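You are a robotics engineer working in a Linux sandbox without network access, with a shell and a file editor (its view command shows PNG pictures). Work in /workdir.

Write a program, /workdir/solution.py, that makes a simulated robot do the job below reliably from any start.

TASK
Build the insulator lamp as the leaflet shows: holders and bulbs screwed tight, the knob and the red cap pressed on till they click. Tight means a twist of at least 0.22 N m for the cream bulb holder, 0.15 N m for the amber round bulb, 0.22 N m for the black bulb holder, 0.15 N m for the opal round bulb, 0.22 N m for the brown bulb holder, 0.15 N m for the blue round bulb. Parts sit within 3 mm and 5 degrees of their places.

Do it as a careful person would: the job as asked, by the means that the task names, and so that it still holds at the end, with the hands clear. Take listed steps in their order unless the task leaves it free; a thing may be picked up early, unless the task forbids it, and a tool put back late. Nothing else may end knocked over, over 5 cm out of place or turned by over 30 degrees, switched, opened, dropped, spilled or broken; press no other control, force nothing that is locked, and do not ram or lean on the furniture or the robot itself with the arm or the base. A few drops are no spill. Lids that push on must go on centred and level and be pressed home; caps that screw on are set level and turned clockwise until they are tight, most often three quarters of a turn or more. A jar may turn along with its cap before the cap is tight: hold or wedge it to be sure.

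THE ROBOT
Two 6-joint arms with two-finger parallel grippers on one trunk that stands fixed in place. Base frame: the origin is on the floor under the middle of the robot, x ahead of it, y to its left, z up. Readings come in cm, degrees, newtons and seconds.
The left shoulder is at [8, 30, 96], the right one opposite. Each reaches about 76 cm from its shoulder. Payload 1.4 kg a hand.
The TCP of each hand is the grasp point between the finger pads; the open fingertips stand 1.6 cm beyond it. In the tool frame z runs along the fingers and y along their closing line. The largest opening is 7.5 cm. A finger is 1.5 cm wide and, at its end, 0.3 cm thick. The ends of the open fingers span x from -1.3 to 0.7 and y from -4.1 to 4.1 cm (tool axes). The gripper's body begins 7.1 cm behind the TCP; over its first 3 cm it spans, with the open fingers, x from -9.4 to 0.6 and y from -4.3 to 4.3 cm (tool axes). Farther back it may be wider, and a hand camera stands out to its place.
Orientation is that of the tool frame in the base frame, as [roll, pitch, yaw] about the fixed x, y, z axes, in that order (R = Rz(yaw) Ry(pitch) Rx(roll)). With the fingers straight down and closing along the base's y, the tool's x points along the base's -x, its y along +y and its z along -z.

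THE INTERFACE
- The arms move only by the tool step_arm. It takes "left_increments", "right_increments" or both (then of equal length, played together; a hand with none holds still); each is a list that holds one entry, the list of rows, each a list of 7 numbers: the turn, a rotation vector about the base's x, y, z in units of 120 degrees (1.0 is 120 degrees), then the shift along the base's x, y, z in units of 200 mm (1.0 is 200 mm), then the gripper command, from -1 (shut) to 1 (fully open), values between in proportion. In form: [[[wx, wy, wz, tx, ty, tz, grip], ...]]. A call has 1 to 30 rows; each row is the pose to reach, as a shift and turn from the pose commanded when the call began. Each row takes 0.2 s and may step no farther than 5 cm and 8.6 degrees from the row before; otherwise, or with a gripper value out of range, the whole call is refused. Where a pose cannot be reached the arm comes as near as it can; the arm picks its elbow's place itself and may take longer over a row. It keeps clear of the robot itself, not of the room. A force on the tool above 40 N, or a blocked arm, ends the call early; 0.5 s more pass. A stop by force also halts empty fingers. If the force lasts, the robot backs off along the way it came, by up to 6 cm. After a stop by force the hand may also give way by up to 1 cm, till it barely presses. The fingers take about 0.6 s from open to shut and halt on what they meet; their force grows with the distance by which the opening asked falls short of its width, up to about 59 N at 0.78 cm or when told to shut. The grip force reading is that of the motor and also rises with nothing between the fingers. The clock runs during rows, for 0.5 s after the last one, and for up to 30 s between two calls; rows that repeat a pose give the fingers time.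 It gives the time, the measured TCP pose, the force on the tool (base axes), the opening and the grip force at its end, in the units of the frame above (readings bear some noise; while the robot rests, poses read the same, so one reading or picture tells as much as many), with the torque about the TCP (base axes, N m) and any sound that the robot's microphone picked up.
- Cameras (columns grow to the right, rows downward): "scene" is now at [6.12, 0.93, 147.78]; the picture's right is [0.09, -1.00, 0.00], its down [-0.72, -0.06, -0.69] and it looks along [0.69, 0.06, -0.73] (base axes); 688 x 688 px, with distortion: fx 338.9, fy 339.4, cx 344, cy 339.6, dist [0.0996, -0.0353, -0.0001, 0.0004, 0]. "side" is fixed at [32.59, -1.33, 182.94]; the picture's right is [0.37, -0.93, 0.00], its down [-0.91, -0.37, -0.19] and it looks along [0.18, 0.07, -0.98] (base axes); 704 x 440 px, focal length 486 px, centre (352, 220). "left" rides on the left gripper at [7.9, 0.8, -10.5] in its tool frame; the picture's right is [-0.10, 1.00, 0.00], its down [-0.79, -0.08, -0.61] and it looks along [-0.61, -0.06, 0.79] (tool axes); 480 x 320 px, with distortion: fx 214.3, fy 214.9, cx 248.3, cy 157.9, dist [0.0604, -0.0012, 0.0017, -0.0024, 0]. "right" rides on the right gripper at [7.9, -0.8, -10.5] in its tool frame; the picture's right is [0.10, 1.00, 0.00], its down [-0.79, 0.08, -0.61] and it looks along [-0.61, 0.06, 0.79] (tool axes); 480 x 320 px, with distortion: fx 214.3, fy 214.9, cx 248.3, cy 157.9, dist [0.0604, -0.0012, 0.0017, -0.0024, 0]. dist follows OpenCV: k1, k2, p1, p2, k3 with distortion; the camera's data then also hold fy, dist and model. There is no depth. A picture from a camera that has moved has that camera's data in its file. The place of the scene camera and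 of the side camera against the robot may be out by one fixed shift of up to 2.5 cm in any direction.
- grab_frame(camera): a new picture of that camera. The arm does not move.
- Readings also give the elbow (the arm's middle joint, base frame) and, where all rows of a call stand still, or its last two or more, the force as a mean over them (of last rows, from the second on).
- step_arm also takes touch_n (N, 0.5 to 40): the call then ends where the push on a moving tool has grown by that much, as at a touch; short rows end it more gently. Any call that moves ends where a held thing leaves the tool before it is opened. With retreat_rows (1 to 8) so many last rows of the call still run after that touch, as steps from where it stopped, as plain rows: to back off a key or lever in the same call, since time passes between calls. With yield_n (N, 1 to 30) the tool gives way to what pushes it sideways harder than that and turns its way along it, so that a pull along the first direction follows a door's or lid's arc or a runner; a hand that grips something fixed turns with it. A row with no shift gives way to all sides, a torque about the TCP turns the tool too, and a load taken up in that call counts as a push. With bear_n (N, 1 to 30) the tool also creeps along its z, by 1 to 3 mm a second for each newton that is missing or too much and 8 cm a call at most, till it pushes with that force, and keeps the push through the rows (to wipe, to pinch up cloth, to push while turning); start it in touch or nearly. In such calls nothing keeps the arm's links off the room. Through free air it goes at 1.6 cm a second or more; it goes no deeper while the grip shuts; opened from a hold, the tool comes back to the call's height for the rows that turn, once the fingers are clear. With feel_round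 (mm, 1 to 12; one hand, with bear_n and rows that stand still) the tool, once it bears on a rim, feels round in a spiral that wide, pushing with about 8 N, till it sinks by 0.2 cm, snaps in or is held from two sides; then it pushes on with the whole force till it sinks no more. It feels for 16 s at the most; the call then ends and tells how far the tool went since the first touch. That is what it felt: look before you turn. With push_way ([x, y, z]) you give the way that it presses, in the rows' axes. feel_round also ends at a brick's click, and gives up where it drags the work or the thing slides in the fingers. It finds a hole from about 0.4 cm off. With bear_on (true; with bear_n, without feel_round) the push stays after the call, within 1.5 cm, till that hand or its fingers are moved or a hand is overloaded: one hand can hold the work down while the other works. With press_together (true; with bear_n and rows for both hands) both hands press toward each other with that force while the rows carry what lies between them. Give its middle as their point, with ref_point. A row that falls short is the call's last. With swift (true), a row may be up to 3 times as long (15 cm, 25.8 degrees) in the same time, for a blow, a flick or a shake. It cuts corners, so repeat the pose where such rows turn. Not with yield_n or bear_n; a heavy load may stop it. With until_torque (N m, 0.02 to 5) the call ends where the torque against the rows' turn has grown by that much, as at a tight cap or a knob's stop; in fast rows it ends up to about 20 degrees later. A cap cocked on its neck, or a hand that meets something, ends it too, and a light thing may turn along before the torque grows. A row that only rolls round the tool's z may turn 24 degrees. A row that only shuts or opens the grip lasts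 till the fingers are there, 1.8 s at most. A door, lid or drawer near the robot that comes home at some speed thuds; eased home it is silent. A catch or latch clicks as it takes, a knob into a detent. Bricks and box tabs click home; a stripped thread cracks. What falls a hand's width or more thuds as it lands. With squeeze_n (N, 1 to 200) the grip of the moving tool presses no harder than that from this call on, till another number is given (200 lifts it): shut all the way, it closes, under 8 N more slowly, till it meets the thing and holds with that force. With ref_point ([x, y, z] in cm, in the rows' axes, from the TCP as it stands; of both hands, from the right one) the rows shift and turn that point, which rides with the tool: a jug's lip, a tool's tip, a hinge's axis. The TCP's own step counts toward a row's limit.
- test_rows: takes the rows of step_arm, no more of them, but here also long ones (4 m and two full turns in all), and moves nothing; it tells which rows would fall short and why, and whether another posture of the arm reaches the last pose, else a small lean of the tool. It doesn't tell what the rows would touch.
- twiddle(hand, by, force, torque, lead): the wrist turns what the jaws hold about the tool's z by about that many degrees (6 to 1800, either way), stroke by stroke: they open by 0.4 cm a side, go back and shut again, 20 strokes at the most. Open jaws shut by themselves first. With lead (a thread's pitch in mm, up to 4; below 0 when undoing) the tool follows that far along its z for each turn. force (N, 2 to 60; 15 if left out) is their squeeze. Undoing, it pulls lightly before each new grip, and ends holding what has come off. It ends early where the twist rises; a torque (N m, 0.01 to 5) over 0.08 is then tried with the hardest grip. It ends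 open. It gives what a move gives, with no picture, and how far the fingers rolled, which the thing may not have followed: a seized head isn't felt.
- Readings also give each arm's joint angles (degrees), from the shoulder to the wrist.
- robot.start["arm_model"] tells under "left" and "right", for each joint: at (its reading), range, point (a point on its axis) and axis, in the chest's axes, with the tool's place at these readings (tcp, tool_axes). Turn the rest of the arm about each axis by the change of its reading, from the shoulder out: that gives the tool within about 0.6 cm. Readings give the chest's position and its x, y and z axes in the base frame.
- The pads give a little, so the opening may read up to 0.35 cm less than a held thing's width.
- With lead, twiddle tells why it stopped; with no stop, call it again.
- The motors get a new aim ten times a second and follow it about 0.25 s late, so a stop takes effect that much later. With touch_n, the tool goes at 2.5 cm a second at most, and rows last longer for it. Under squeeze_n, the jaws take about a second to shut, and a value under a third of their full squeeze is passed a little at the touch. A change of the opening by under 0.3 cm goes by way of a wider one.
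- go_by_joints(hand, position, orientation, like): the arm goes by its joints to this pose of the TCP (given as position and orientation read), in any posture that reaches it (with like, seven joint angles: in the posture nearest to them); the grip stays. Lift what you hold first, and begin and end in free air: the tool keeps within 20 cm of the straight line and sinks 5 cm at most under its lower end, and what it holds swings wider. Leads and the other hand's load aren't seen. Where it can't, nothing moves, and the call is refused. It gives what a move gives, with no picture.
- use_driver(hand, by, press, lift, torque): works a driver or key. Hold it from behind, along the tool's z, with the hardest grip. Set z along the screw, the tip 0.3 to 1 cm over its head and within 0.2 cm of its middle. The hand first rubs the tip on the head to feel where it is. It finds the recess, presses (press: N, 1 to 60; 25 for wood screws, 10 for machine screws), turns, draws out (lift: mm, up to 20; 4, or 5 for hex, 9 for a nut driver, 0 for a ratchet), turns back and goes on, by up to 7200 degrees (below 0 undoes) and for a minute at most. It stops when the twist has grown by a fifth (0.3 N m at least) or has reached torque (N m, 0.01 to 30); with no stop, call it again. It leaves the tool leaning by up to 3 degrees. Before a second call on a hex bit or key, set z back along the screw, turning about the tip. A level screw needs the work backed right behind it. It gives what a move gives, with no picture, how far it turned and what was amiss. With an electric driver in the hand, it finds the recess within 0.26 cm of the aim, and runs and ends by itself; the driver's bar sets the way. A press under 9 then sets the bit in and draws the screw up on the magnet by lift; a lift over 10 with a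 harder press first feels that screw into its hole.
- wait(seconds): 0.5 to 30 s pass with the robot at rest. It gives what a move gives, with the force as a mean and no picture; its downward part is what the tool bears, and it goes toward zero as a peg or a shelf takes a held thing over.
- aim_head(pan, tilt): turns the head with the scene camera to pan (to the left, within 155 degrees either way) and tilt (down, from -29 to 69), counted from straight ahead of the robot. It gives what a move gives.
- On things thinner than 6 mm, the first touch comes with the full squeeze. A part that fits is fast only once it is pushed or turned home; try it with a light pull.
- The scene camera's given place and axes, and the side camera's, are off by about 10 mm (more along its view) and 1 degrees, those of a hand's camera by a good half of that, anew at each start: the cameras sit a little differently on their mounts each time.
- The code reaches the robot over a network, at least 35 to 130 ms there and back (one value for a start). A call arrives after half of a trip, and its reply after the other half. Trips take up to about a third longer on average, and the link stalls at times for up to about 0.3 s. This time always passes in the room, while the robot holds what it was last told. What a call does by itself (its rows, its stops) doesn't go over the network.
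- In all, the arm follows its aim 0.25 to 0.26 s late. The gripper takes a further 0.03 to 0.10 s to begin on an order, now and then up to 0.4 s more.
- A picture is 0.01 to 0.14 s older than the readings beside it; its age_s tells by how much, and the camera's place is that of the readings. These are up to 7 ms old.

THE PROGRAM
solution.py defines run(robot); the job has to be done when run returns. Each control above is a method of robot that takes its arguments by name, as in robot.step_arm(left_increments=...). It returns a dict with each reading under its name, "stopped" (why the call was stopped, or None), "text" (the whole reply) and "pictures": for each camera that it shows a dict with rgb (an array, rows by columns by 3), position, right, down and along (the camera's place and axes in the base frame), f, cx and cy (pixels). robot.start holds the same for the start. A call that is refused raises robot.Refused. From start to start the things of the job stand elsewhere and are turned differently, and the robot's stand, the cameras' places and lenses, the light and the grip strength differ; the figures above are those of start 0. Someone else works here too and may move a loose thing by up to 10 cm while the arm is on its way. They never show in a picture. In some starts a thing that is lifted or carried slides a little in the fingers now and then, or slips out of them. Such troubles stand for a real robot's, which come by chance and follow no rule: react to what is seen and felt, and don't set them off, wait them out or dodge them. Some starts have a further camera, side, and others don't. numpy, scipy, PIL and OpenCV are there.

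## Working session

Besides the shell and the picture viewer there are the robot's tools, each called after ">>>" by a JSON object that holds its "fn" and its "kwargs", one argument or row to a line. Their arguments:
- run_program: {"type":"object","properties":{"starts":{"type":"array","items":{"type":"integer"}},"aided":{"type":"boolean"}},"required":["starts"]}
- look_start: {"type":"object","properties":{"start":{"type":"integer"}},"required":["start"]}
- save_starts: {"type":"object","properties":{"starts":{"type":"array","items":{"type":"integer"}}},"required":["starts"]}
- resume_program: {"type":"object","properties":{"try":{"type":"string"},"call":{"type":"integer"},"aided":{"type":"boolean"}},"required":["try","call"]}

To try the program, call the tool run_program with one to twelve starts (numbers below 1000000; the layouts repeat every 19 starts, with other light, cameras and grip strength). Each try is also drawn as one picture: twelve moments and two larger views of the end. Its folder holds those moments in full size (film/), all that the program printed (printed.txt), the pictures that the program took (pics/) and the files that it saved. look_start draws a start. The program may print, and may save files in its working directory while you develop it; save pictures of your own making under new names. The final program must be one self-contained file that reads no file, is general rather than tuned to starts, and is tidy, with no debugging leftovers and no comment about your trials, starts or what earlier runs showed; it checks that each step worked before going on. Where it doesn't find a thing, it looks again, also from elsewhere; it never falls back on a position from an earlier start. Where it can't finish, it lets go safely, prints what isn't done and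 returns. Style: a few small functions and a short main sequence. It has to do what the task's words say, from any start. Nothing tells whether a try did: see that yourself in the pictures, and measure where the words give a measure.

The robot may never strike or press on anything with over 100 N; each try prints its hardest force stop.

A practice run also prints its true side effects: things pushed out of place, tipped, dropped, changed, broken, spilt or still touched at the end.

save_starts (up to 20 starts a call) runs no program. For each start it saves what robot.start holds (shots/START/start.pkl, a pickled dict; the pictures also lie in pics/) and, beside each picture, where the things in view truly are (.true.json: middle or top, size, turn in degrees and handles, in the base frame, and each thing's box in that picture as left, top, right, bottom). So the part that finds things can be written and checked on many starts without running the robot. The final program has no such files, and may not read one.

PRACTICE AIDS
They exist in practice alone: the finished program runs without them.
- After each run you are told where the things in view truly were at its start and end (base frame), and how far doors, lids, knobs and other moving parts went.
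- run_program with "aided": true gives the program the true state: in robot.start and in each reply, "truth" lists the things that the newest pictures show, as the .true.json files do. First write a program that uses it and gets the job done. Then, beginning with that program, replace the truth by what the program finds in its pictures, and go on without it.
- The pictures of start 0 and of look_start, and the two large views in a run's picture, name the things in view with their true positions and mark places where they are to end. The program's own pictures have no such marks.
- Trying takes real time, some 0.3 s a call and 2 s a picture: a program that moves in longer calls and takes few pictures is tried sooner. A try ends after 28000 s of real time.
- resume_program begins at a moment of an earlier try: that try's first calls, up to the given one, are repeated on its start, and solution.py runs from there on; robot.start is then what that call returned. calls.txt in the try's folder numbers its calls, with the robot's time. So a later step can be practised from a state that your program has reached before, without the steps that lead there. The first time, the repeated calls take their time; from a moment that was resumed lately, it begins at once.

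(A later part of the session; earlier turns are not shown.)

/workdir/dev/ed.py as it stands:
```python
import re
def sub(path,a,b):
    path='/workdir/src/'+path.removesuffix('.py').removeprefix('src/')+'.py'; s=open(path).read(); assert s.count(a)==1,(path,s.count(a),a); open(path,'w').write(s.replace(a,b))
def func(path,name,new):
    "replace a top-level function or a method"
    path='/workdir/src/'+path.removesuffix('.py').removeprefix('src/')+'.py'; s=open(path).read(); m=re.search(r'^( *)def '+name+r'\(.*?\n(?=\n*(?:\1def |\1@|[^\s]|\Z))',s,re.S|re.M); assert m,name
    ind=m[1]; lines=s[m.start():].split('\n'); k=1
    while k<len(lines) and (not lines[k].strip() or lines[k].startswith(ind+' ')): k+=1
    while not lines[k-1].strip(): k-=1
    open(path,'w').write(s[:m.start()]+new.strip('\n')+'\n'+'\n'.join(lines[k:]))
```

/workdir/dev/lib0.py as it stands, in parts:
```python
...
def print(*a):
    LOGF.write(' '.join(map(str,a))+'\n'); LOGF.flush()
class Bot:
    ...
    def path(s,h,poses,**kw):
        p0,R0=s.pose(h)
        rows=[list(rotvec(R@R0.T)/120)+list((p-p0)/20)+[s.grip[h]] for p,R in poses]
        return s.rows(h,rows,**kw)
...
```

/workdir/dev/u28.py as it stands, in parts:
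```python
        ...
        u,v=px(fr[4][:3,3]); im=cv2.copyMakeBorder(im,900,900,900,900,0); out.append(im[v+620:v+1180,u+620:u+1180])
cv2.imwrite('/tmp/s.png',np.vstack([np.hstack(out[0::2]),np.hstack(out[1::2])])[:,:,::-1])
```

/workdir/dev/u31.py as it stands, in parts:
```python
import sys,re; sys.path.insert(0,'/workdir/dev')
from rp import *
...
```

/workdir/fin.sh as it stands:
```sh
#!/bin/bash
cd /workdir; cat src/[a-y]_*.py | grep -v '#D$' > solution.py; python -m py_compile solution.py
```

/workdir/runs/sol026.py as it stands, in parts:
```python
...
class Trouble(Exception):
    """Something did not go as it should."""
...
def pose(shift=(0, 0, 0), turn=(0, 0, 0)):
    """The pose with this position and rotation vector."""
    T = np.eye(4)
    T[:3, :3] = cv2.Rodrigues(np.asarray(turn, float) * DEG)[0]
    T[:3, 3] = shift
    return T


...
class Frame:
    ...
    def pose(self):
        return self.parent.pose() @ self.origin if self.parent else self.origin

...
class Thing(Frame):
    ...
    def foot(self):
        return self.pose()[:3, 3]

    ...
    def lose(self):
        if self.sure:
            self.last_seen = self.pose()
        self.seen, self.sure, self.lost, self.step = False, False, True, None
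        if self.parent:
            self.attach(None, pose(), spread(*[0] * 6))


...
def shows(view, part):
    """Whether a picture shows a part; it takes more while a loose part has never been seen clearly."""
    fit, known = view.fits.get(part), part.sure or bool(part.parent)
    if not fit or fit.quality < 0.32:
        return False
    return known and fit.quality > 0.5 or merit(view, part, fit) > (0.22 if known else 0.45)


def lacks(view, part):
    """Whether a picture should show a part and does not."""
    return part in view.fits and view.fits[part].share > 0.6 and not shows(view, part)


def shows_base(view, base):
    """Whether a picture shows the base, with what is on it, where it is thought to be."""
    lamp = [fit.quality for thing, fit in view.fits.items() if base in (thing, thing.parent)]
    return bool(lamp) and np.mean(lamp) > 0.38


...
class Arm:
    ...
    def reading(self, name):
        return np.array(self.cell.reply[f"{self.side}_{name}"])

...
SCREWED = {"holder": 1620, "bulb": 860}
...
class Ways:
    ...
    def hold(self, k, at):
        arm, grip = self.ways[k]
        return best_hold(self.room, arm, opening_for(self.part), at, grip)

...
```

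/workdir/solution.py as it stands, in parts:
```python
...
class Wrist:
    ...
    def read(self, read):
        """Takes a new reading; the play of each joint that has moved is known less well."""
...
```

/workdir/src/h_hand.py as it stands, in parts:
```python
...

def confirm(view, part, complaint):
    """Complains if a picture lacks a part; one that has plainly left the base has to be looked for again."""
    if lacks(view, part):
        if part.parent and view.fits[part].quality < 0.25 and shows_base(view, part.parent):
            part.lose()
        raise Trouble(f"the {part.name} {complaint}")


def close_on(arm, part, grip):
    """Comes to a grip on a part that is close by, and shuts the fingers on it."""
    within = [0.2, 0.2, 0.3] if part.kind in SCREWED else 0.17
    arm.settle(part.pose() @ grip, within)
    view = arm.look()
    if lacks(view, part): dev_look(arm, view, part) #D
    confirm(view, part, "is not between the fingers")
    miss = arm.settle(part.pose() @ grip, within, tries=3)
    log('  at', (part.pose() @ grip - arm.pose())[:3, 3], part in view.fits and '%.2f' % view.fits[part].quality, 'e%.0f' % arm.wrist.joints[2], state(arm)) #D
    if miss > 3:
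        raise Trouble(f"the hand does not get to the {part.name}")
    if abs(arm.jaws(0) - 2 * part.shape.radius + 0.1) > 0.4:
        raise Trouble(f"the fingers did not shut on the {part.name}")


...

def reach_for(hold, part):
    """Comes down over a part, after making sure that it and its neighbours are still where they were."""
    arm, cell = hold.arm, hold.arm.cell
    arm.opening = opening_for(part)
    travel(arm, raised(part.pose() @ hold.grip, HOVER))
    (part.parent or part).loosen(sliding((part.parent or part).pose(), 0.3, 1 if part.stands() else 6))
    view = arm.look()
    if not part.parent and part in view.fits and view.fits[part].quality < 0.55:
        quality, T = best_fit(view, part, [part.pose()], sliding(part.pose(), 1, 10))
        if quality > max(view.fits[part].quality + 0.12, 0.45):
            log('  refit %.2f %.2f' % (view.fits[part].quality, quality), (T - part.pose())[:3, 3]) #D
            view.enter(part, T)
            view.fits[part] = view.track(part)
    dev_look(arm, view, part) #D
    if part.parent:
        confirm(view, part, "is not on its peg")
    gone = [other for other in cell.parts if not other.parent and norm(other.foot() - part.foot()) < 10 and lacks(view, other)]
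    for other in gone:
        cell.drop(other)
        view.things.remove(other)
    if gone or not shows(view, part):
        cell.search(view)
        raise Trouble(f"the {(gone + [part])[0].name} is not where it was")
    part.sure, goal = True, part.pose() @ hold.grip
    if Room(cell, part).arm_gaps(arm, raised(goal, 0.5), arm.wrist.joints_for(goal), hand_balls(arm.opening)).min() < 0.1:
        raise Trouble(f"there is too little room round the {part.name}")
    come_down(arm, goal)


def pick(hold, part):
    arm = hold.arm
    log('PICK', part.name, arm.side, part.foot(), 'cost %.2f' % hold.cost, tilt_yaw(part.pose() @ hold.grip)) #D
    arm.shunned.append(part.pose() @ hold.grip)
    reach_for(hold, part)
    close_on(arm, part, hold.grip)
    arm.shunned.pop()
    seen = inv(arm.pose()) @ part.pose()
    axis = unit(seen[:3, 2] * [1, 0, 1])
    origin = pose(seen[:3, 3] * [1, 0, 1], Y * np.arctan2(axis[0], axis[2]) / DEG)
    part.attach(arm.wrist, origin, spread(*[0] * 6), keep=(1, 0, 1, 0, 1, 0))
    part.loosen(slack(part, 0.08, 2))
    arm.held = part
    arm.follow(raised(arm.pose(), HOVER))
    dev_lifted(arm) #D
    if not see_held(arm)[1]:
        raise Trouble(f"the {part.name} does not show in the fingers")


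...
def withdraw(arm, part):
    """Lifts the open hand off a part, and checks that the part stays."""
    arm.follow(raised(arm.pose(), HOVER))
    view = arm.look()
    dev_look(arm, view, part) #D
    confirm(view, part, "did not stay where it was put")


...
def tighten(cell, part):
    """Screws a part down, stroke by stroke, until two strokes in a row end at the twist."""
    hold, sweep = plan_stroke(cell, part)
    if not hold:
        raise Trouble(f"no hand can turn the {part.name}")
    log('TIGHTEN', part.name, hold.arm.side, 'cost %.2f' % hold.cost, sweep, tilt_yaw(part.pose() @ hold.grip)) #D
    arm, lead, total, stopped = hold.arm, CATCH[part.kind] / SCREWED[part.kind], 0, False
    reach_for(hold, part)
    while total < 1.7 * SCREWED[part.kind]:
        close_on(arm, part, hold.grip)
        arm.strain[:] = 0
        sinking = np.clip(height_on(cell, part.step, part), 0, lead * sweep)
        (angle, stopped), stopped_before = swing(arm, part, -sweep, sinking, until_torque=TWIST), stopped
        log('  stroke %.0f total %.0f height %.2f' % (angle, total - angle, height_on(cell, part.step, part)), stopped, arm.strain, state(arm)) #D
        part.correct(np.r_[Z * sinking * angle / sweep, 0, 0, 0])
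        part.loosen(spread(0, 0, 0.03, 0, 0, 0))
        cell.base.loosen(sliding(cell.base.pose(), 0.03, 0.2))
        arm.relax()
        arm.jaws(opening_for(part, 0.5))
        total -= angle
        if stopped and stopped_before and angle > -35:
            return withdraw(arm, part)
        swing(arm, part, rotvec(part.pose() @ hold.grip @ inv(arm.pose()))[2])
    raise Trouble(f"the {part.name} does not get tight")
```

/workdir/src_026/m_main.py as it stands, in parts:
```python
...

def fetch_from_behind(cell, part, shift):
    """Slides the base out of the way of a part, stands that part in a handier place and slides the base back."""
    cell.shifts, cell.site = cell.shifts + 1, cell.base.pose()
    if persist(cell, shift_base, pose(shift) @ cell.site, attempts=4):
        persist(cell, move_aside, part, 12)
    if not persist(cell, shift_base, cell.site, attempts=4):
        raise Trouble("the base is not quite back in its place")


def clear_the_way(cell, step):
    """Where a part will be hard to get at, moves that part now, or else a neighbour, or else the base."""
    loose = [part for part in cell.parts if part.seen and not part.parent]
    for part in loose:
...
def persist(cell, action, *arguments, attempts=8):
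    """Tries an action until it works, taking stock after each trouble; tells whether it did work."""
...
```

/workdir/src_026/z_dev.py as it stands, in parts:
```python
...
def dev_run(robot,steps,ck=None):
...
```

View /tmp/ends.png

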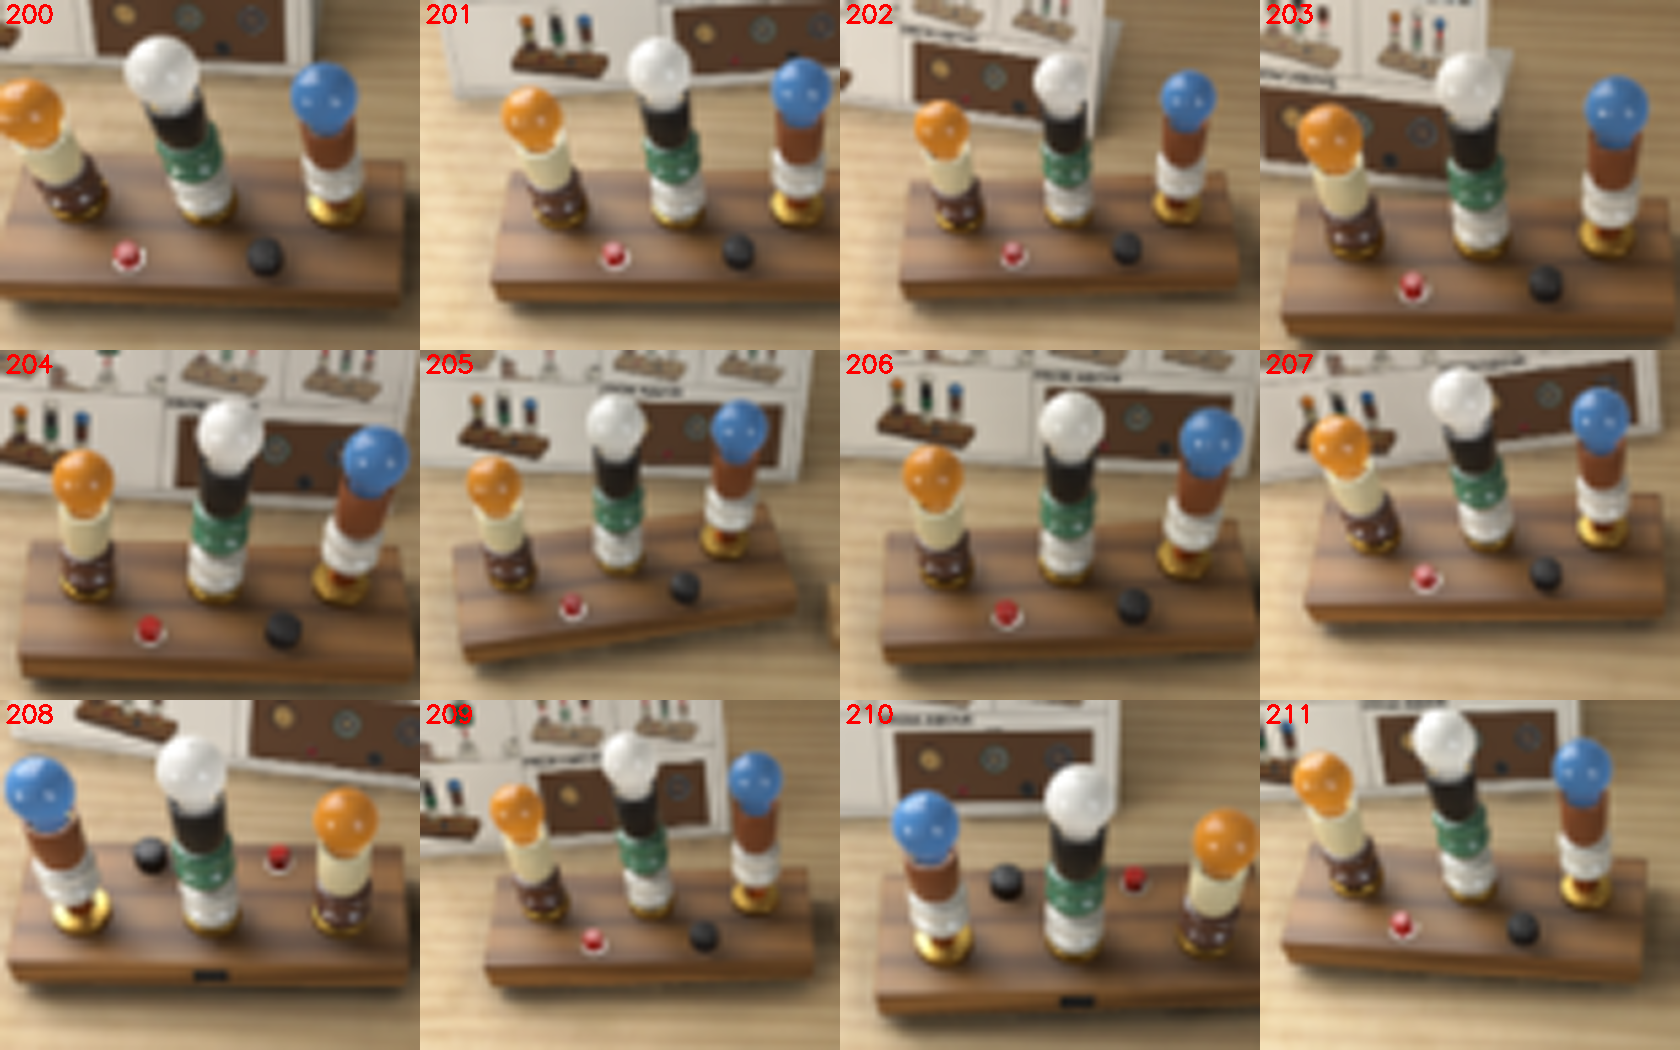

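```bash
cd /workdir && for s in 200 201 202 205 207 209; do echo $s $(ls runs/026_start$s/pics | grep scene.png | sed 's/_scene.png//' | sort -n | tr '\n' ' '); done; sed -n 205,230p runs/026_start202/calls.txt | tr '\n' ';'; cat > dev/u33.py <<'E'
"sheet of the hand pictures just before given scene glances: u33.py RUN:CALL:N ..."
import sys,glob,os,cv2,numpy as np
rows=[]
for a in sys.argv[1:]:
    run,c,n=a.split(':'); fs=sorted((int(os.path.basename(f).split('_')[0]),f) for f in glob.glob(f'/workdir/runs/{run}/pics/*.png') if 'scene' not in f and 'side' not in f)
    fs=[x for x in fs if x[0]<int(c)][-int(n):]; r=[]
    for k,f in fs:
        im=cv2.imread(f); cv2.putText(im,f'{run[-3:]} #{k}',(5,20),0,.6,(0,0,255),2); r.append(im)
    rows+=r
while len(rows)%4: rows.append(rows[0]*0)
cv2.imwrite('/tmp/s.png',np.vstack([np.hstack(rows[i:i+4]) for i in range(0,len(rows),4)]))
E
```

```text
200 000 005 040 065 114 115 140 141 167 168 193 194 916
201 000 005 044 076 150
202 000 005 040 123 173 229 256 359
205 000 005 040 150
207 000 005 040 144 188 318 935 946 957
209 000 005 041 175
205 385.7 s step_arm;206 385.8 s grab_frame;207 386.9 s step_arm;208 387.9 s step_arm;209 389.6 s step_arm;210 390.4 s step_arm;211 391.2 s step_arm;212 391.9 s step_arm;213 392.7 s step_arm;214 393.5 s step_arm;215 394.3 s step_arm;216 395.1 s step_arm;217 395.8 s step_arm;218 396.6 s step_arm;219 397.4 s step_arm;220 398.2 s step_arm;221 398.9 s step_arm;222 401.9 s step_arm;223 402.9 s step_arm;224 404.7 s step_arm;225 410.6 s step_arm;226 410.7 s grab_frame;227 419.9 s step_arm;228 419.9 s grab_frame;229 421.6 s step_arm;230 423.0 s step_arm;
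```

```bash
cd /workdir && python dev/u33.py 026_start207:144:2 026_start207:318:2 026_start207:935:2 026_start207:957:2 026_start201:150:2 026_start202:123:2 026_start205:150:2 026_start202:229:1 026_start202:359:1
```

```text
(no output)
```

View /tmp/s.png

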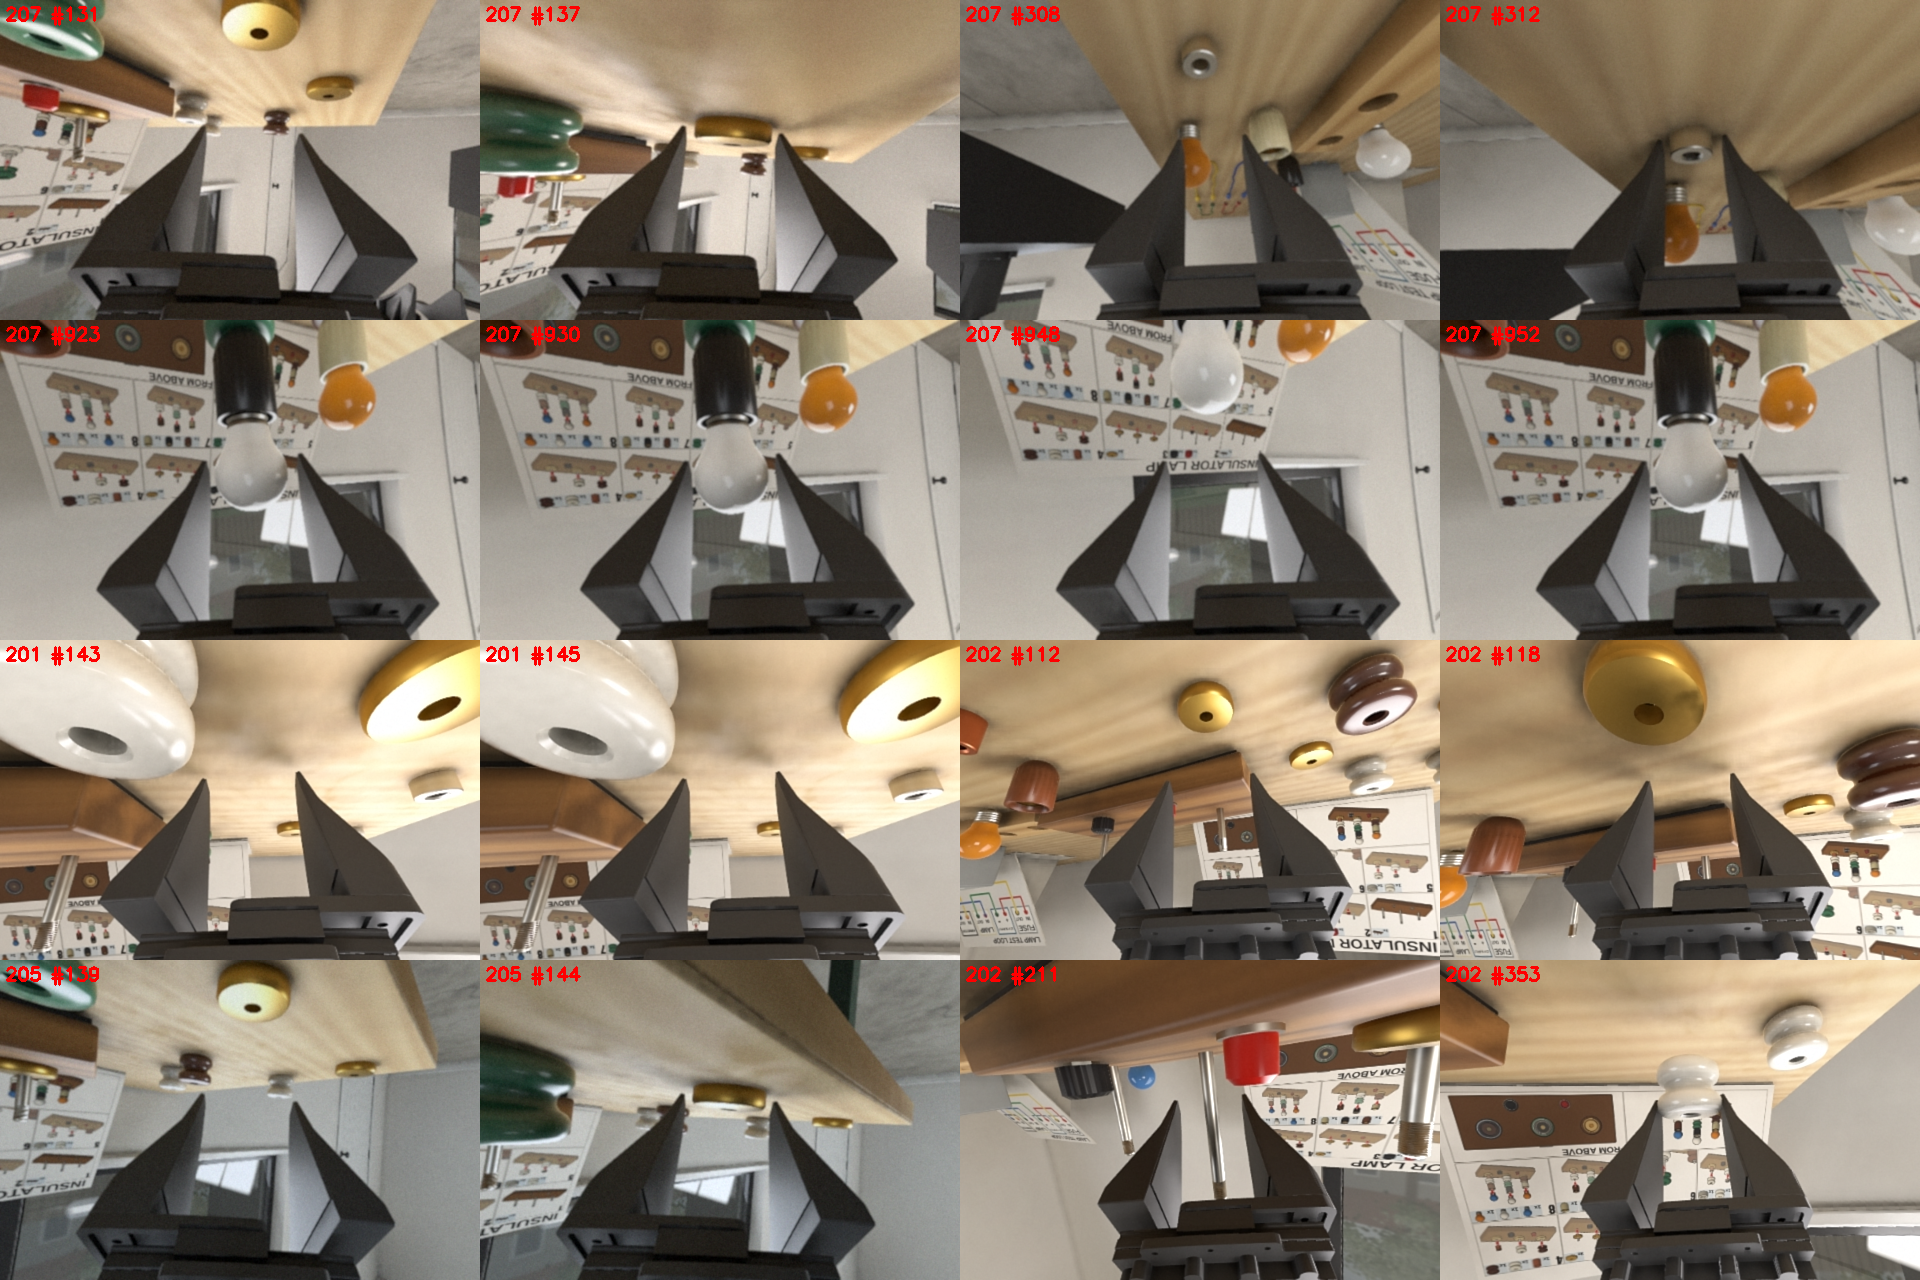

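```bash
cd /workdir && echo leant; grep -c leant runs/0{16,18,22}_start*/dbg.txt | grep -v ":0"; grep -h leant runs/022_start162/dbg.txt | cut -c1-160 | sed -n '1,4p;20,24p;60,63p'; grep -h leant runs/018_start*/dbg.txt runs/016_start*/dbg.txt | cut -c1-150 | head; python - <<'E'
import re,glob,collections,numpy as np
Q=collections.defaultdict(list); TOT=collections.defaultdict(list); TQ=collections.defaultdict(list)
for f in glob.glob('/workdir/runs/022_start*/dbg.txt')+glob.glob('/workdir/runs/018_start*/dbg.txt'):
    name=None; last=None
    for l in open(f):
        if l.startswith('TIGHTEN'): name=' '.join(l.split()[1:3])
        elif l.startswith(('======','PICK','CHECKPOINT')):
            if name and last: TOT[name].append(last)
            name=None; last=None
        elif name:
            m=re.match(r'  at \[.*?\] ([\d.]+)',l) or re.match(r'  look #\d+ q ([\d.]+)',l)
            if m: Q[name].append(float(m[1]))
            m=re.match(r'  stroke (\S+) total (\S+)',l)
            if m: last=float(m[2])
for k in Q: print(k,len(Q[k]),np.percentile(Q[k],[0,1,5,50]).round(2),'totals',np.percentile(TOT[k],[0,10,50,100]))
E
grep -A3 -B3 "True \[" runs/022_start160/dbg.txt | grep stroke | cut -c1-170 | head -12
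```

```text
leant
runs/022_start162/dbg.txt:8
   #57 > the left forearm leant on something, up to 14 N
   #58 > the left forearm leant on something, up to 25 N
   #59 > the left forearm leant on something, up to 35 N / hardest press of base, trunk or arm so far: 35 N
   #61 > the left forearm leant on something, up to 39 N / hardest press of base, trunk or arm so far: 39 N
cream holder 330 [0.11 0.16 0.61 0.76] totals [ 114. 1426. 1435. 1454.]
black holder 345 [0.6  0.61 0.67 0.77] totals [1435. 1439. 1443. 1448.]
brown holder 340 [0.59 0.62 0.64 0.76] totals [1427. 1432. 1439. 1448.]
amber bulb 229 [0.57 0.58 0.64 0.8 ] totals [859. 864. 866. 869.]
opal bulb 238 [0.38 0.44 0.53 0.68] totals [865.  865.  867.5 900. ]
blue bulb 225 [0.6  0.62 0.67 0.78] totals [865. 865. 867. 904.]
  stroke -120 total 1316 height 0.06 False [-0.28  0.02 -0.43 -0.01 -0.05  0.06] #463 t778 F[ 3.   0.2 -1.4] T[-0.15  0.18  0.1 ] w3.75 g53.1
  stroke -108 total 1424 height 0.03 True [0. 0. 0. 0. 0. 0.] #470 t792 F[ 2.1 -0.2  0.7] T[ 0.25  0.23 -0.02] w3.72 g52.7
  stroke -2 total 1426 height 0.00 True [0. 0. 0. 0. 0. 0.] #477 t800 F[-1.2  0.4 -2. ] T[ 0.14 -0.12  0.08] w3.67 g53.5
  stroke -109 total 1428 height 0.02 False [ 0.05 -0.06 -0.95 -0.03 -0.01  0.2 ] #610 t1010 F[-4.2 -0.9 -0.9] T[-0.28 -0.2   0.27] w3.7 g53.1
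  stroke -10 total 1439 height -0.00 True [0. 0. 0. 0. 0. 0.] #617 t1019 F[-1.3  0.9 -1.7] T[ 0.21 -0.1   0.11] w3.75 g52.5
  stroke -3 total 1442 height 0.01 True [0. 0. 0. 0. 0. 0.] #624 t1025 F[-0.9  1.3 -2.8] T[ 0.01 -0.03  0.03] w3.7 g52.9
  stroke -110 total 1430 height -0.04 False [-0.29 -0.52 -0.4   0.09  0.03 -0.07] #752 t1234 F[-2.9 -2.8  0.4] T[ 0.21 -0.06  0.13] w3.75 g53.1
  stroke -6 total 1436 height -0.06 True [0. 0. 0. 0. 0. 0.] #758 t1242 F[-3.1 -0.7 -0.8] T[ 0.34 -0.02 -0.09] w3.64 g53.3
  stroke -4 total 1440 height -0.07 True [0. 0. 0. 0. 0. 0.] #765 t1248 F[-3.1 -0.7 -0.1] T[ 0.23 -0.09 -0.06] w3.7 g53.1
  stroke -110 total 769 height 0.30 False [-0.13  0.02 -0.18 -0.07  0.15  0.07] #879 t1420 F[-2.8  0.3 -3.4] T[-0.09 -0.05  0.03] w4.37 g52.9
  stroke -93 total 862 height 0.19 True [0. 0. 0. 0. 0. 0.] #887 t1432 F[-0.2  0.2  1.5] T[ 0.09  0.05 -0.12] w4.4 g53.0
  stroke -3 total 865 height 0.09 True [0. 0. 0. 0. 0. 0.] #895 t1441 F[-1.4  1.  -2.2] T[ 0.08 -0.07 -0.11] w4.31 g52.1
```

```bash
cd /workdir && for f in runs/018_start*/dbg.txt runs/022_start*/dbg.txt; do awk -v f=$f '/^TIGHTEN cream/{n++} END{if(n!=1)print f,n}' $f; done; grep -n -A28 -m1 "FIT Step(name='cream holder'" runs/018_start142/dbg.txt | cut -c1-190; grep -n -A32 -m1 "TIGHTEN cream" runs/018_start142/dbg.txt | cut -c1-170; sed -n 54,66p runs/022_start162/dbg.txt | cut -c1-170
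```

```text
runs/018_start141/dbg.txt 
runs/018_start142/dbg.txt 7
runs/018_start148/dbg.txt 2
runs/022_start159/dbg.txt 
311:FIT Step(name='cream holder', peg='short rod', seat=4.8) cost 0.11 tilt 32 yaw -10
312-  SLID
313-  held #446 q 0.53/0.76 moved [-1.12  0.06  0.31] [ 0.42 26.63] axis [24.62 -5.14] err[ 0.4  -0.47 -0.05] tilt 3 z 87.0 base err[ 0.29 -0.47] bi68 gi59 sc31 wi63 bc77 bb81 bk79 wi80 cs72
314-  held #448 q 0.56/0.58 moved [ 0.02  0.01 -0.01] [0.09 0.37] axis [ 0.85 -0.15] err[ 0.42 -0.55  0.02] tilt 28 z 83.9 base err[ 0.28 -0.56] bi55 gi60 wi80 bc50 bb73 wi90 n7
315-  lined up [-0.02 -0.01  0.36] #449 t797 F[-0.8 -0.2 -1. ] T[0.   0.   0.02] w3.67 g53.1
316-   probe -0.15 0
317-    sink [ 0.33 -0.29  0.84] out 0.58 r 0.2 [ 0.  -0.6  1.5] [-1.51  0.68]
318-   probe -0.35 0
319-    sink [ 0.2  -0.18  0.92] out 0.61 r 0.2 [ 0.1 -1.4  0.8] [-1.72  0.67]
320-   probe -0.2 0.22
321-    sink [ 0.39 -0.07  0.88] out 0.58 r 0.2 [ 0.  -1.1  0.9] [-1.81  0.72]
322-   probe -0.2 -0.22
323-    sink [ 0.23 -0.44  0.85] out 0.61 r 0.2 [ 0.9 -1.6  0.3] [-1.75  0.36]
324-   probe 0.15 0
325-    sink [ 0.41 -0.36  0.77] out 0.38 r 0.2 [ 0.4 -0.8  0.6] [-1.24  0.48]
326-   probe -0.6 0
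327-    sink [-0.1  -0.03  1.02] out 0.53 r 0.2 [0.5 0.5 1.1] [-1.55  0.58]
328-   probe -0.4 0.4
329-    sink [0.31 0.37 0.88] out 0.51 r 0.2 [1.9 0.3 0.8] [-1.74  0.53]
330-   probe -0.4 -0.4
331-    sink [-0.06 -0.42  0.98] out 0.54 r 0.2 [ 1.2 -1.   0.5] [-1.68  0.6 ]
332-   probe 0 0.42
333-    sink [0.54 0.22 0.74] out 0.38 r 0.2 [0.7 0.  1.4] [-1.66  0.41]
334-  held #459 q 0.57/0.60 moved [ 0.02 -0.   -0.  ] [0.08 0.24] axis [-1.67  0.42] err[ 0.42 -0.54 -0.04] tilt 31 z 83.1 base err[ 0.27 -0.59] bi63 gi57 sc61 wi74 bc64 bb72 n7
335-  started [0.9  0.21 0.69] #461 t830 F[-0.1  0.1 -0.7] T[-0.05 -0.03  0.05] w3.67 g53.2
336-  pull 0.5093937917182245 #463 t832 F[-1.  -0.5 -1.4] T[-0.01 -0.03 -0.04] w3.67 g53.0
337-  look #467 q 0.14 m 0.05 s 0.78 [ 1.46 10.24  9.45] err[-7.14  6.14 10.05] tilt 89 z 73.3 base err[ 0.26 -0.6 ] ch14 gi75 sc94 wi65 wi84 bb69 bk97 cs79 bc64 n12
338-TROUBLE the cream holder did not stay where it was put 
339-TIGHTEN cream holder left cost 2.39 150 tilt 30 yaw 50
339:TIGHTEN cream holder left cost 2.39 150 tilt 30 yaw 50
340-  look #474 q 0.16 m 0.11 s 1.00 [ 1.46 10.24  9.45] err[-7.    6.31 10.05] tilt 89 z 73.3 base err[ 0.37 -0.42] ch16 bi89 n2
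341-TROUBLE the cream holder is not where it was 
342-TIGHTEN cream holder left cost 2.38 150 tilt 30 yaw 49
343-  look #481 q 0.11 m 0.08 s 1.00 [ 1.46 10.24  9.45] err[-6.95  6.43 10.05] tilt 89 z 73.3 base err[ 0.36 -0.29] ch11 bi96 n2
344-TROUBLE the cream holder is not where it was 
345-TIGHTEN cream holder left cost 2.38 150 tilt 30 yaw 49
346-  look #488 q 0.16 m 0.11 s 1.00 [ 1.46 10.24  9.45] err[-6.99  6.32 10.05] tilt 89 z 73.3 base err[ 0.33 -0.4 ] ch16 bi89 n2
347-TROUBLE the cream holder is not where it was 
348-TIGHTEN cream holder left cost 2.38 150 tilt 30 yaw 49
349-  unclear 0.51 #495 2
350-  look #497 q 0.16 m 0.11 s 1.00 [ 1.46 10.24  9.45] err[-6.99  6.31 10.05] tilt 89 z 73.3 base err[ 0.33 -0.41] ch16 bi90 n2
351-TROUBLE the cream holder is not where it was 
352-TIGHTEN cream holder left cost 2.38 150 tilt 30 yaw 49
353-  unclear 0.51 #504 2
354-  unclear 0.51 #506 2
355-  look #508 q 0.16 m 0.10 s 1.00 [ 1.46 10.24  9.45] err[-6.99  6.33 10.05] tilt 89 z 73.3 base err[ 0.32 -0.39] ch16 bi87 n2
356-TROUBLE the cream holder is not where it was 
357-TIGHTEN cream holder left cost 2.38 150 tilt 30 yaw 49
358-  look #515 q 0.13 m 0.10 s 1.00 [ 1.46 10.24  9.45] err[-7.01  6.33 10.05] tilt 89 z 73.3 base err[ 0.31 -0.39] ch13 bi91 n2
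359-TROUBLE the cream holder is not where it was 
360-TIGHTEN cream holder left cost 2.38 150 tilt 30 yaw 49
361-  unclear 0.49 #522 2
362-  unclear 0.51 #524 2
363-  look #526 q 0.11 m 0.08 s 1.00 [ 1.46 10.24  9.45] err[-6.99  6.35 10.05] tilt 89 z 73.3 base err[ 0.32 -0.37] ch11 bi90 n2
364-TROUBLE the cream holder is not where it was 
365-FAILED 11
366-CHECKPOINT end call 526 clock 941.7
367-END 949.9 real 1786
  aside? brass cup 3.9401884668302554 12
PICK brass cup left [21.51 27.21 74.  ] cost 3.94 tilt -35 yaw 0
  look #54 q 0.88 m 0.80 s 1.00 [21.49 27.16 74.  ] err[-0.11 -0.04  0.  ] tilt 0 z 74.0 base err[-0.05 -0.18]  n3
   #57 > the left forearm leant on something, up to 14 N
   #58 > the left forearm leant on something, up to 25 N
   #59 > the left forearm leant on something, up to 35 N / hardest press of base, trunk or arm so far: 35 N
   #61 > the left forearm leant on something, up to 39 N / hardest press of base, trunk or arm so far: 39 N
   #62 > the left forearm leant on something, up to 41 N / hardest press of base, trunk or arm so far: 41 N / stopped in row 2 (left hand): the arm was blocked (forearm o
TROUBLE stopped in row 2 (left hand): the arm was blocked (forearm on something outside); the commanded pose is now the measured one 
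   #63 > the left forearm leant on something, up to 9 N / hardest press of base, trunk or arm so far: 41 N
   #64 > the left forearm leant on something, up to 9 N / hardest press of base, trunk or arm so far: 41 N
   #65 > the left forearm leant on something, up to 8 N / hardest press of base, trunk or arm so far: 41 N
   #66 > hardest press of base, trunk or arm so far: 41 N
```

```bash
cd /workdir && python - <<'E'
import sys; sys.path.insert(0,'/workdir/dev')
from ed import *
sub('h_hand.py','''def confirm(view, part, complaint):
    """Complains if a picture lacks a part; one that has plainly left the base has to be looked for again."""
    if lacks(view, part):
''','''def left_to_touch(view, part):
    """Whether it is for the fingers to tell that a part is there: a screwed one on a base that shows, for a pale bulb may not."""
    return part.parent and part.kind in SCREWED and shows_base(view, part.parent)


def confirm(view, part, complaint):
    """Complains if a picture lacks a part; one that has plainly left the base has to be looked for again."""
    if lacks(view, part) and not left_to_touch(view, part):
''')
sub('h_hand.py','''        raise Trouble(f"the fingers did not shut on the {part.name}")
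''','''        if part.parent and arm.reading("width") < part.shape.radius:
            part.lose()
        raise Trouble(f"the fingers did not shut on the {part.name}")
''')
sub('h_hand.py','    if gone or not shows(view, part):\n','    if gone or not (shows(view, part) or left_to_touch(view, part)):\n')
sub('h_hand.py','''    reach_for(hold, part)
    while total''','''    arm.shunned.append(part.pose() @ hold.grip)
    reach_for(hold, part)
    while total''')
sub('h_hand.py','''            return withdraw(arm, part)
''','''            arm.shunned.pop()
            return withdraw(arm, part)
''')
func('m_main.py','fetch_from_behind','''
def fetch_from_behind(cell, part, shift):
    """Slides the base out of the way of a part and stands that part in a handier place; a base that went far is slid back."""
    cell.site = cell.site if cell.shifts else cell.base.pose()
    cell.shifts += 1
    if persist(cell, shift_base, pose(shift) @ cell.base.pose(), attempts=4):
        persist(cell, move_aside, part, 12)
    if norm(cell.base.foot() - cell.site[:3, 3]) > 4.4:
        persist(cell, shift_base, cell.site, attempts=4)
    if cell.troubled:
        raise Trouble(f"making room for the {part.name} did not go as planned")
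''')
E
diff -r src_026 src; cat >> dev/x32.py <<'E'
def run(robot):
    dev_run(robot,range(17))
E
./mk.sh dev/r0.py && timeout 280 python dev/fake.py 24 17 2>&1 | tail -5; grep -c TROUBLE /tmp/fk/dbg.txt; grep -n "SHIFT\|base now" /tmp/fk/dbg.txt; tail -2 /tmp/fk/dbg.txt
```

```text
diff -r src_026/h_hand.py src/h_hand.py
39a40,44
> def left_to_touch(view, part):
>     """Whether it is for the fingers to tell that a part is there: a screwed one on a base that shows, for a pale bulb may not."""
>     return part.parent and part.kind in SCREWED and shows_base(view, part.parent)
> 
> 
42c47
<     if lacks(view, part):
---
>     if lacks(view, part) and not left_to_touch(view, part):
59a65,66
>         if part.parent and arm.reading("width") < part.shape.radius:
>             part.lose()
89c96
<     if gone or not shows(view, part):
---
>     if gone or not (shows(view, part) or left_to_touch(view, part)):
389a397
>     arm.shunned.append(part.pose() @ hold.grip)
403a412
>             arm.shunned.pop()
diff -r src_026/m_main.py src/m_main.py
30,32c30,33
<     """Slides the base out of the way of a part, stands that part in a handier place and slides the base back."""
<     cell.shifts, cell.site = cell.shifts + 1, cell.base.pose()
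<     if persist(cell, shift_base, pose(shift) @ cell.site, attempts=4):
---
>     """Slides the base out of the way of a part and stands that part in a handier place; a base that went far is slid back."""
>     cell.site = cell.site if cell.shifts else cell.base.pose()
>     cell.shifts += 1
>     if persist(cell, shift_base, pose(shift) @ cell.base.pose(), attempts=4):
34,35c35,38
<     if not persist(cell, shift_base, cell.site, attempts=4):
<         raise Trouble("the base is not quite back in its place")
---
>     if norm(cell.base.foot() - cell.site[:3, 3]) > 4.4:
>         persist(cell, shift_base, cell.site, attempts=4)
>     if cell.troubled:
>         raise Trouble(f"making room for the {part.name} did not go as planned")
real 100.77809691429138
0
CHECKPOINT end call 678 clock 872.8000000000045
END 881.5000000000047 real 101
```

```bash
cd /workdir && ./fin.sh && ls -la solution.py && diff solution.py runs/sol026.py | head -150; wc -l solution.py
```

```text
-rw-r--r-- 1 agent agent 90612 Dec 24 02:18 solution.py
1420,1424d1419
< def left_to_touch(view, part):
<     """Whether it is for the fingers to tell that a part is there: a screwed one on a base that shows, for a pale bulb may not."""
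<     return part.parent and part.kind in SCREWED and shows_base(view, part.parent)
< 
< 
1427c1422
<     if lacks(view, part) and not left_to_touch(view, part):
---
>     if lacks(view, part):
1443,1444d1437
<         if part.parent and arm.reading("width") < part.shape.radius:
<             part.lose()
1472c1465
<     if gone or not (shows(view, part) or left_to_touch(view, part)):
---
>     if gone or not shows(view, part):
1755d1747
<     arm.shunned.append(part.pose() @ hold.grip)
1769d1760
<             arm.shunned.pop()
1801,1804c1792,1794
<     """Slides the base out of the way of a part and stands that part in a handier place; a base that went far is slid back."""
<     cell.site = cell.site if cell.shifts else cell.base.pose()
<     cell.shifts += 1
<     if persist(cell, shift_base, pose(shift) @ cell.base.pose(), attempts=4):
---
>     """Slides the base out of the way of a part, stands that part in a handier place and slides the base back."""
>     cell.shifts, cell.site = cell.shifts + 1, cell.base.pose()
>     if persist(cell, shift_base, pose(shift) @ cell.site, attempts=4):
1806,1809c1796,1797
<     if norm(cell.base.foot() - cell.site[:3, 3]) > 4.4:
<         persist(cell, shift_base, cell.site, attempts=4)
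<     if cell.troubled:
<         raise Trouble(f"making room for the {part.name} did not go as planned")
---
>     if not persist(cell, shift_base, cell.site, attempts=4):
>         raise Trouble("the base is not quite back in its place")
1892 solution.py
```

```bash
cd /workdir && cp solution.py runs/sol027.py && rm -rf src_027 && cp -r src src_027 && python -c "import ast;ast.parse(open('solution.py').read())" && grep -n "open(\|pickle\|truth\|dbg\|#D" solution.py | head; sed -n 1,140p solution.py
```

```text
"""Build the insulator lamp. Lengths are in cm, angles in degrees, poses are 4 x 4 matrices."""
import copy
import re
from collections import namedtuple

import cv2
import numpy as np
from numpy.linalg import inv, norm, solve
from scipy.optimize import linear_sum_assignment
from scipy.spatial import ConvexHull
from scipy.spatial.transform import Rotation

X, Y, Z = np.eye(3)
TABLE = 74.0
DEG = np.pi / 180

# The leaflet in its order: each part, its peg, and the height of its foot above the base when it is home.
Step = namedtuple("Step", "name peg seat")
STEPS = [Step(*step) for step in (
    ("red cap", "switch", 0.05), ("black knob", "dimmer", 0.15),
    ("brass cup", "short rod", 0), ("brass cup", "long rod", 0), ("brass cup", "third rod", 0),
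    ("brown insulator", "short rod", 1.2), ("white insulator", "long rod", 1.2), ("copper sleeve", "third rod", 1.2),
    ("steel collar", "long rod", 4.8), ("white insulator", "third rod", 4.0),
    ("green insulator", "long rod", 6.2),
    ("cream holder", "short rod", 4.8), ("black holder", "long rod", 9.8), ("brown holder", "third rod", 7.6),
    ("amber bulb", "short rod", 7.0), ("opal bulb", "long rod", 12.0), ("blue bulb", "third rod", 9.8))]
LAST_STEP = {step.name: step for step in STEPS}


class Trouble(Exception):
    """Something did not go as it should."""


def kind_of(name):
    return name.split()[-1]


# ---------------------------------------------------------------- poses

def pose(shift=(0, 0, 0), turn=(0, 0, 0)):
    """The pose with this position and rotation vector."""
    T = np.eye(4)
    T[:3, :3] = cv2.Rodrigues(np.asarray(turn, float) * DEG)[0]
    T[:3, 3] = shift
    return T


def rotvec(T):
    return Rotation.from_matrix(T[:3, :3]).as_rotvec(degrees=True)


def apply(T, points):
    return points @ T[:3, :3].T + T[:3, 3]


def unit(v):
    return v / (norm(v, axis=-1, keepdims=True) + 1e-12)


def adjoint(T):
    """Carries a small motion (shift, turn) from the frame T into the frame that T is given in."""
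    A = np.zeros((6, 6))
    A[:3, :3] = A[3:, 3:] = T[:3, :3]
    A[:3, 3:] = np.cross(T[:3, 3], T[:3, :3].T).T * DEG
    return A


def between(A, B, share):
    """The pose that share of the way from A to B."""
    return pose(A[:3, 3] + (B - A)[:3, 3] * share, rotvec(B @ inv(A)) * share) @ pose(-A[:3, 3]) @ A


def raised(T, height):
    return pose(Z * height) @ T


def turned(T, point, turn):
    """T turned about a point."""
    return pose(point, turn) @ pose(-point) @ T


def aim(point, yaw, tilt):
    """The tool at a point with its closing line level, its fingers tilted from straight down toward yaw."""
    return pose(point, Z * yaw) @ pose(turn=Y * (180 - tilt))


# ---------------------------------------------------------------- arm kinematics

SIDE = {"left": 1, "right": -1}
UPPER_ARM, FOREARM, WRIST = 26.4, 25.22, 7.4
LINKS = [((0, 0, 0), Z), ((2, 0, 0), Y), ((0, 0, UPPER_ARM), Y),
         ((0, 0, FOREARM), Y), ((0, 0, WRIST), X), ((0, 0, 0), Z)]
TOOL = np.array([4.4, 0, 16.63])
LOWEST = np.array([-100, -80, 15, -73, -87, -117])
HIGHEST = np.array([100, 116, 158, 101, 87, 117])


def shoulder(side):
    return np.array([6, 30 * SIDE[side], 96.0])


def chain(side, joints):
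    """The frames of the six joints, then that of the tool."""
    frames = [pose(shoulder(side))]
    for (shift, axis), angle in zip(LINKS, joints):
        frames.append(frames[-1] @ pose(shift, axis * angle))
    return frames[1:] + [frames[-1] @ pose(TOOL)]


def joints_for(side, T):
    """Joint angles for tool poses. Beyond the arm's reach the elbow's angle is negative."""
    R = T[..., :3, :3]
    x, y, z = np.moveaxis(T[..., :3, 3] - R @ TOOL - shoulder(side), -1, 0)
    heading = np.arctan2(y, x)
    c, s = np.cos(heading)[..., None], np.sin(heading)[..., None]
    ahead, across = c * R[..., 0, :] + s * R[..., 1, :], c * R[..., 1, :] - s * R[..., 0, :]
    pitch = np.arctan2(ahead[..., 2], R[..., 2, 2]) % (2 * np.pi)
    r, z = np.hypot(x, y) - 2 - WRIST * np.sin(pitch), z - WRIST * np.cos(pitch)
    cosine = (r * r + z * z - UPPER_ARM ** 2 - FOREARM ** 2) / (2 * UPPER_ARM * FOREARM)
    elbow = np.arccos(np.clip(cosine, -1, 1))
    upper = np.arctan2(r, z) - np.arctan2(FOREARM * np.sin(elbow), UPPER_ARM + FOREARM * np.cos(elbow))
    return np.stack([heading, upper, elbow - np.maximum(cosine - 1, 0), pitch - upper - elbow,
                     -np.arcsin(np.clip(across[..., 2], -1, 1)), np.arctan2(across[..., 0], across[..., 1])], -1) / DEG


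def eased(joints):
    """These joint angles with the elbow kept bent, since a stretched arm is hard to steer."""
    bend = max(LOWEST[2] - max(joints[2], 0), 0)
    return joints + [0, -0.49 * bend, bend + max(-joints[2], 0), -0.51 * bend, 0, 0]


# ---------------------------------------------------------------- shapes

class Round:
    """A turned solid. Its profile of (radius, height) runs from the foot over the outside to the top."""
    SPOKES = np.array([(np.cos(a), np.sin(a), 0) for a in np.arange(48) * np.pi / 24])

    def __init__(self, profile, at=(0, 0, 0)):
        corners = np.array(profile, float)
        self.profile = np.vstack([np.linspace(a, b, int(abs(b[1] - a[1]) / 0.3) + 1, endpoint=False)
```

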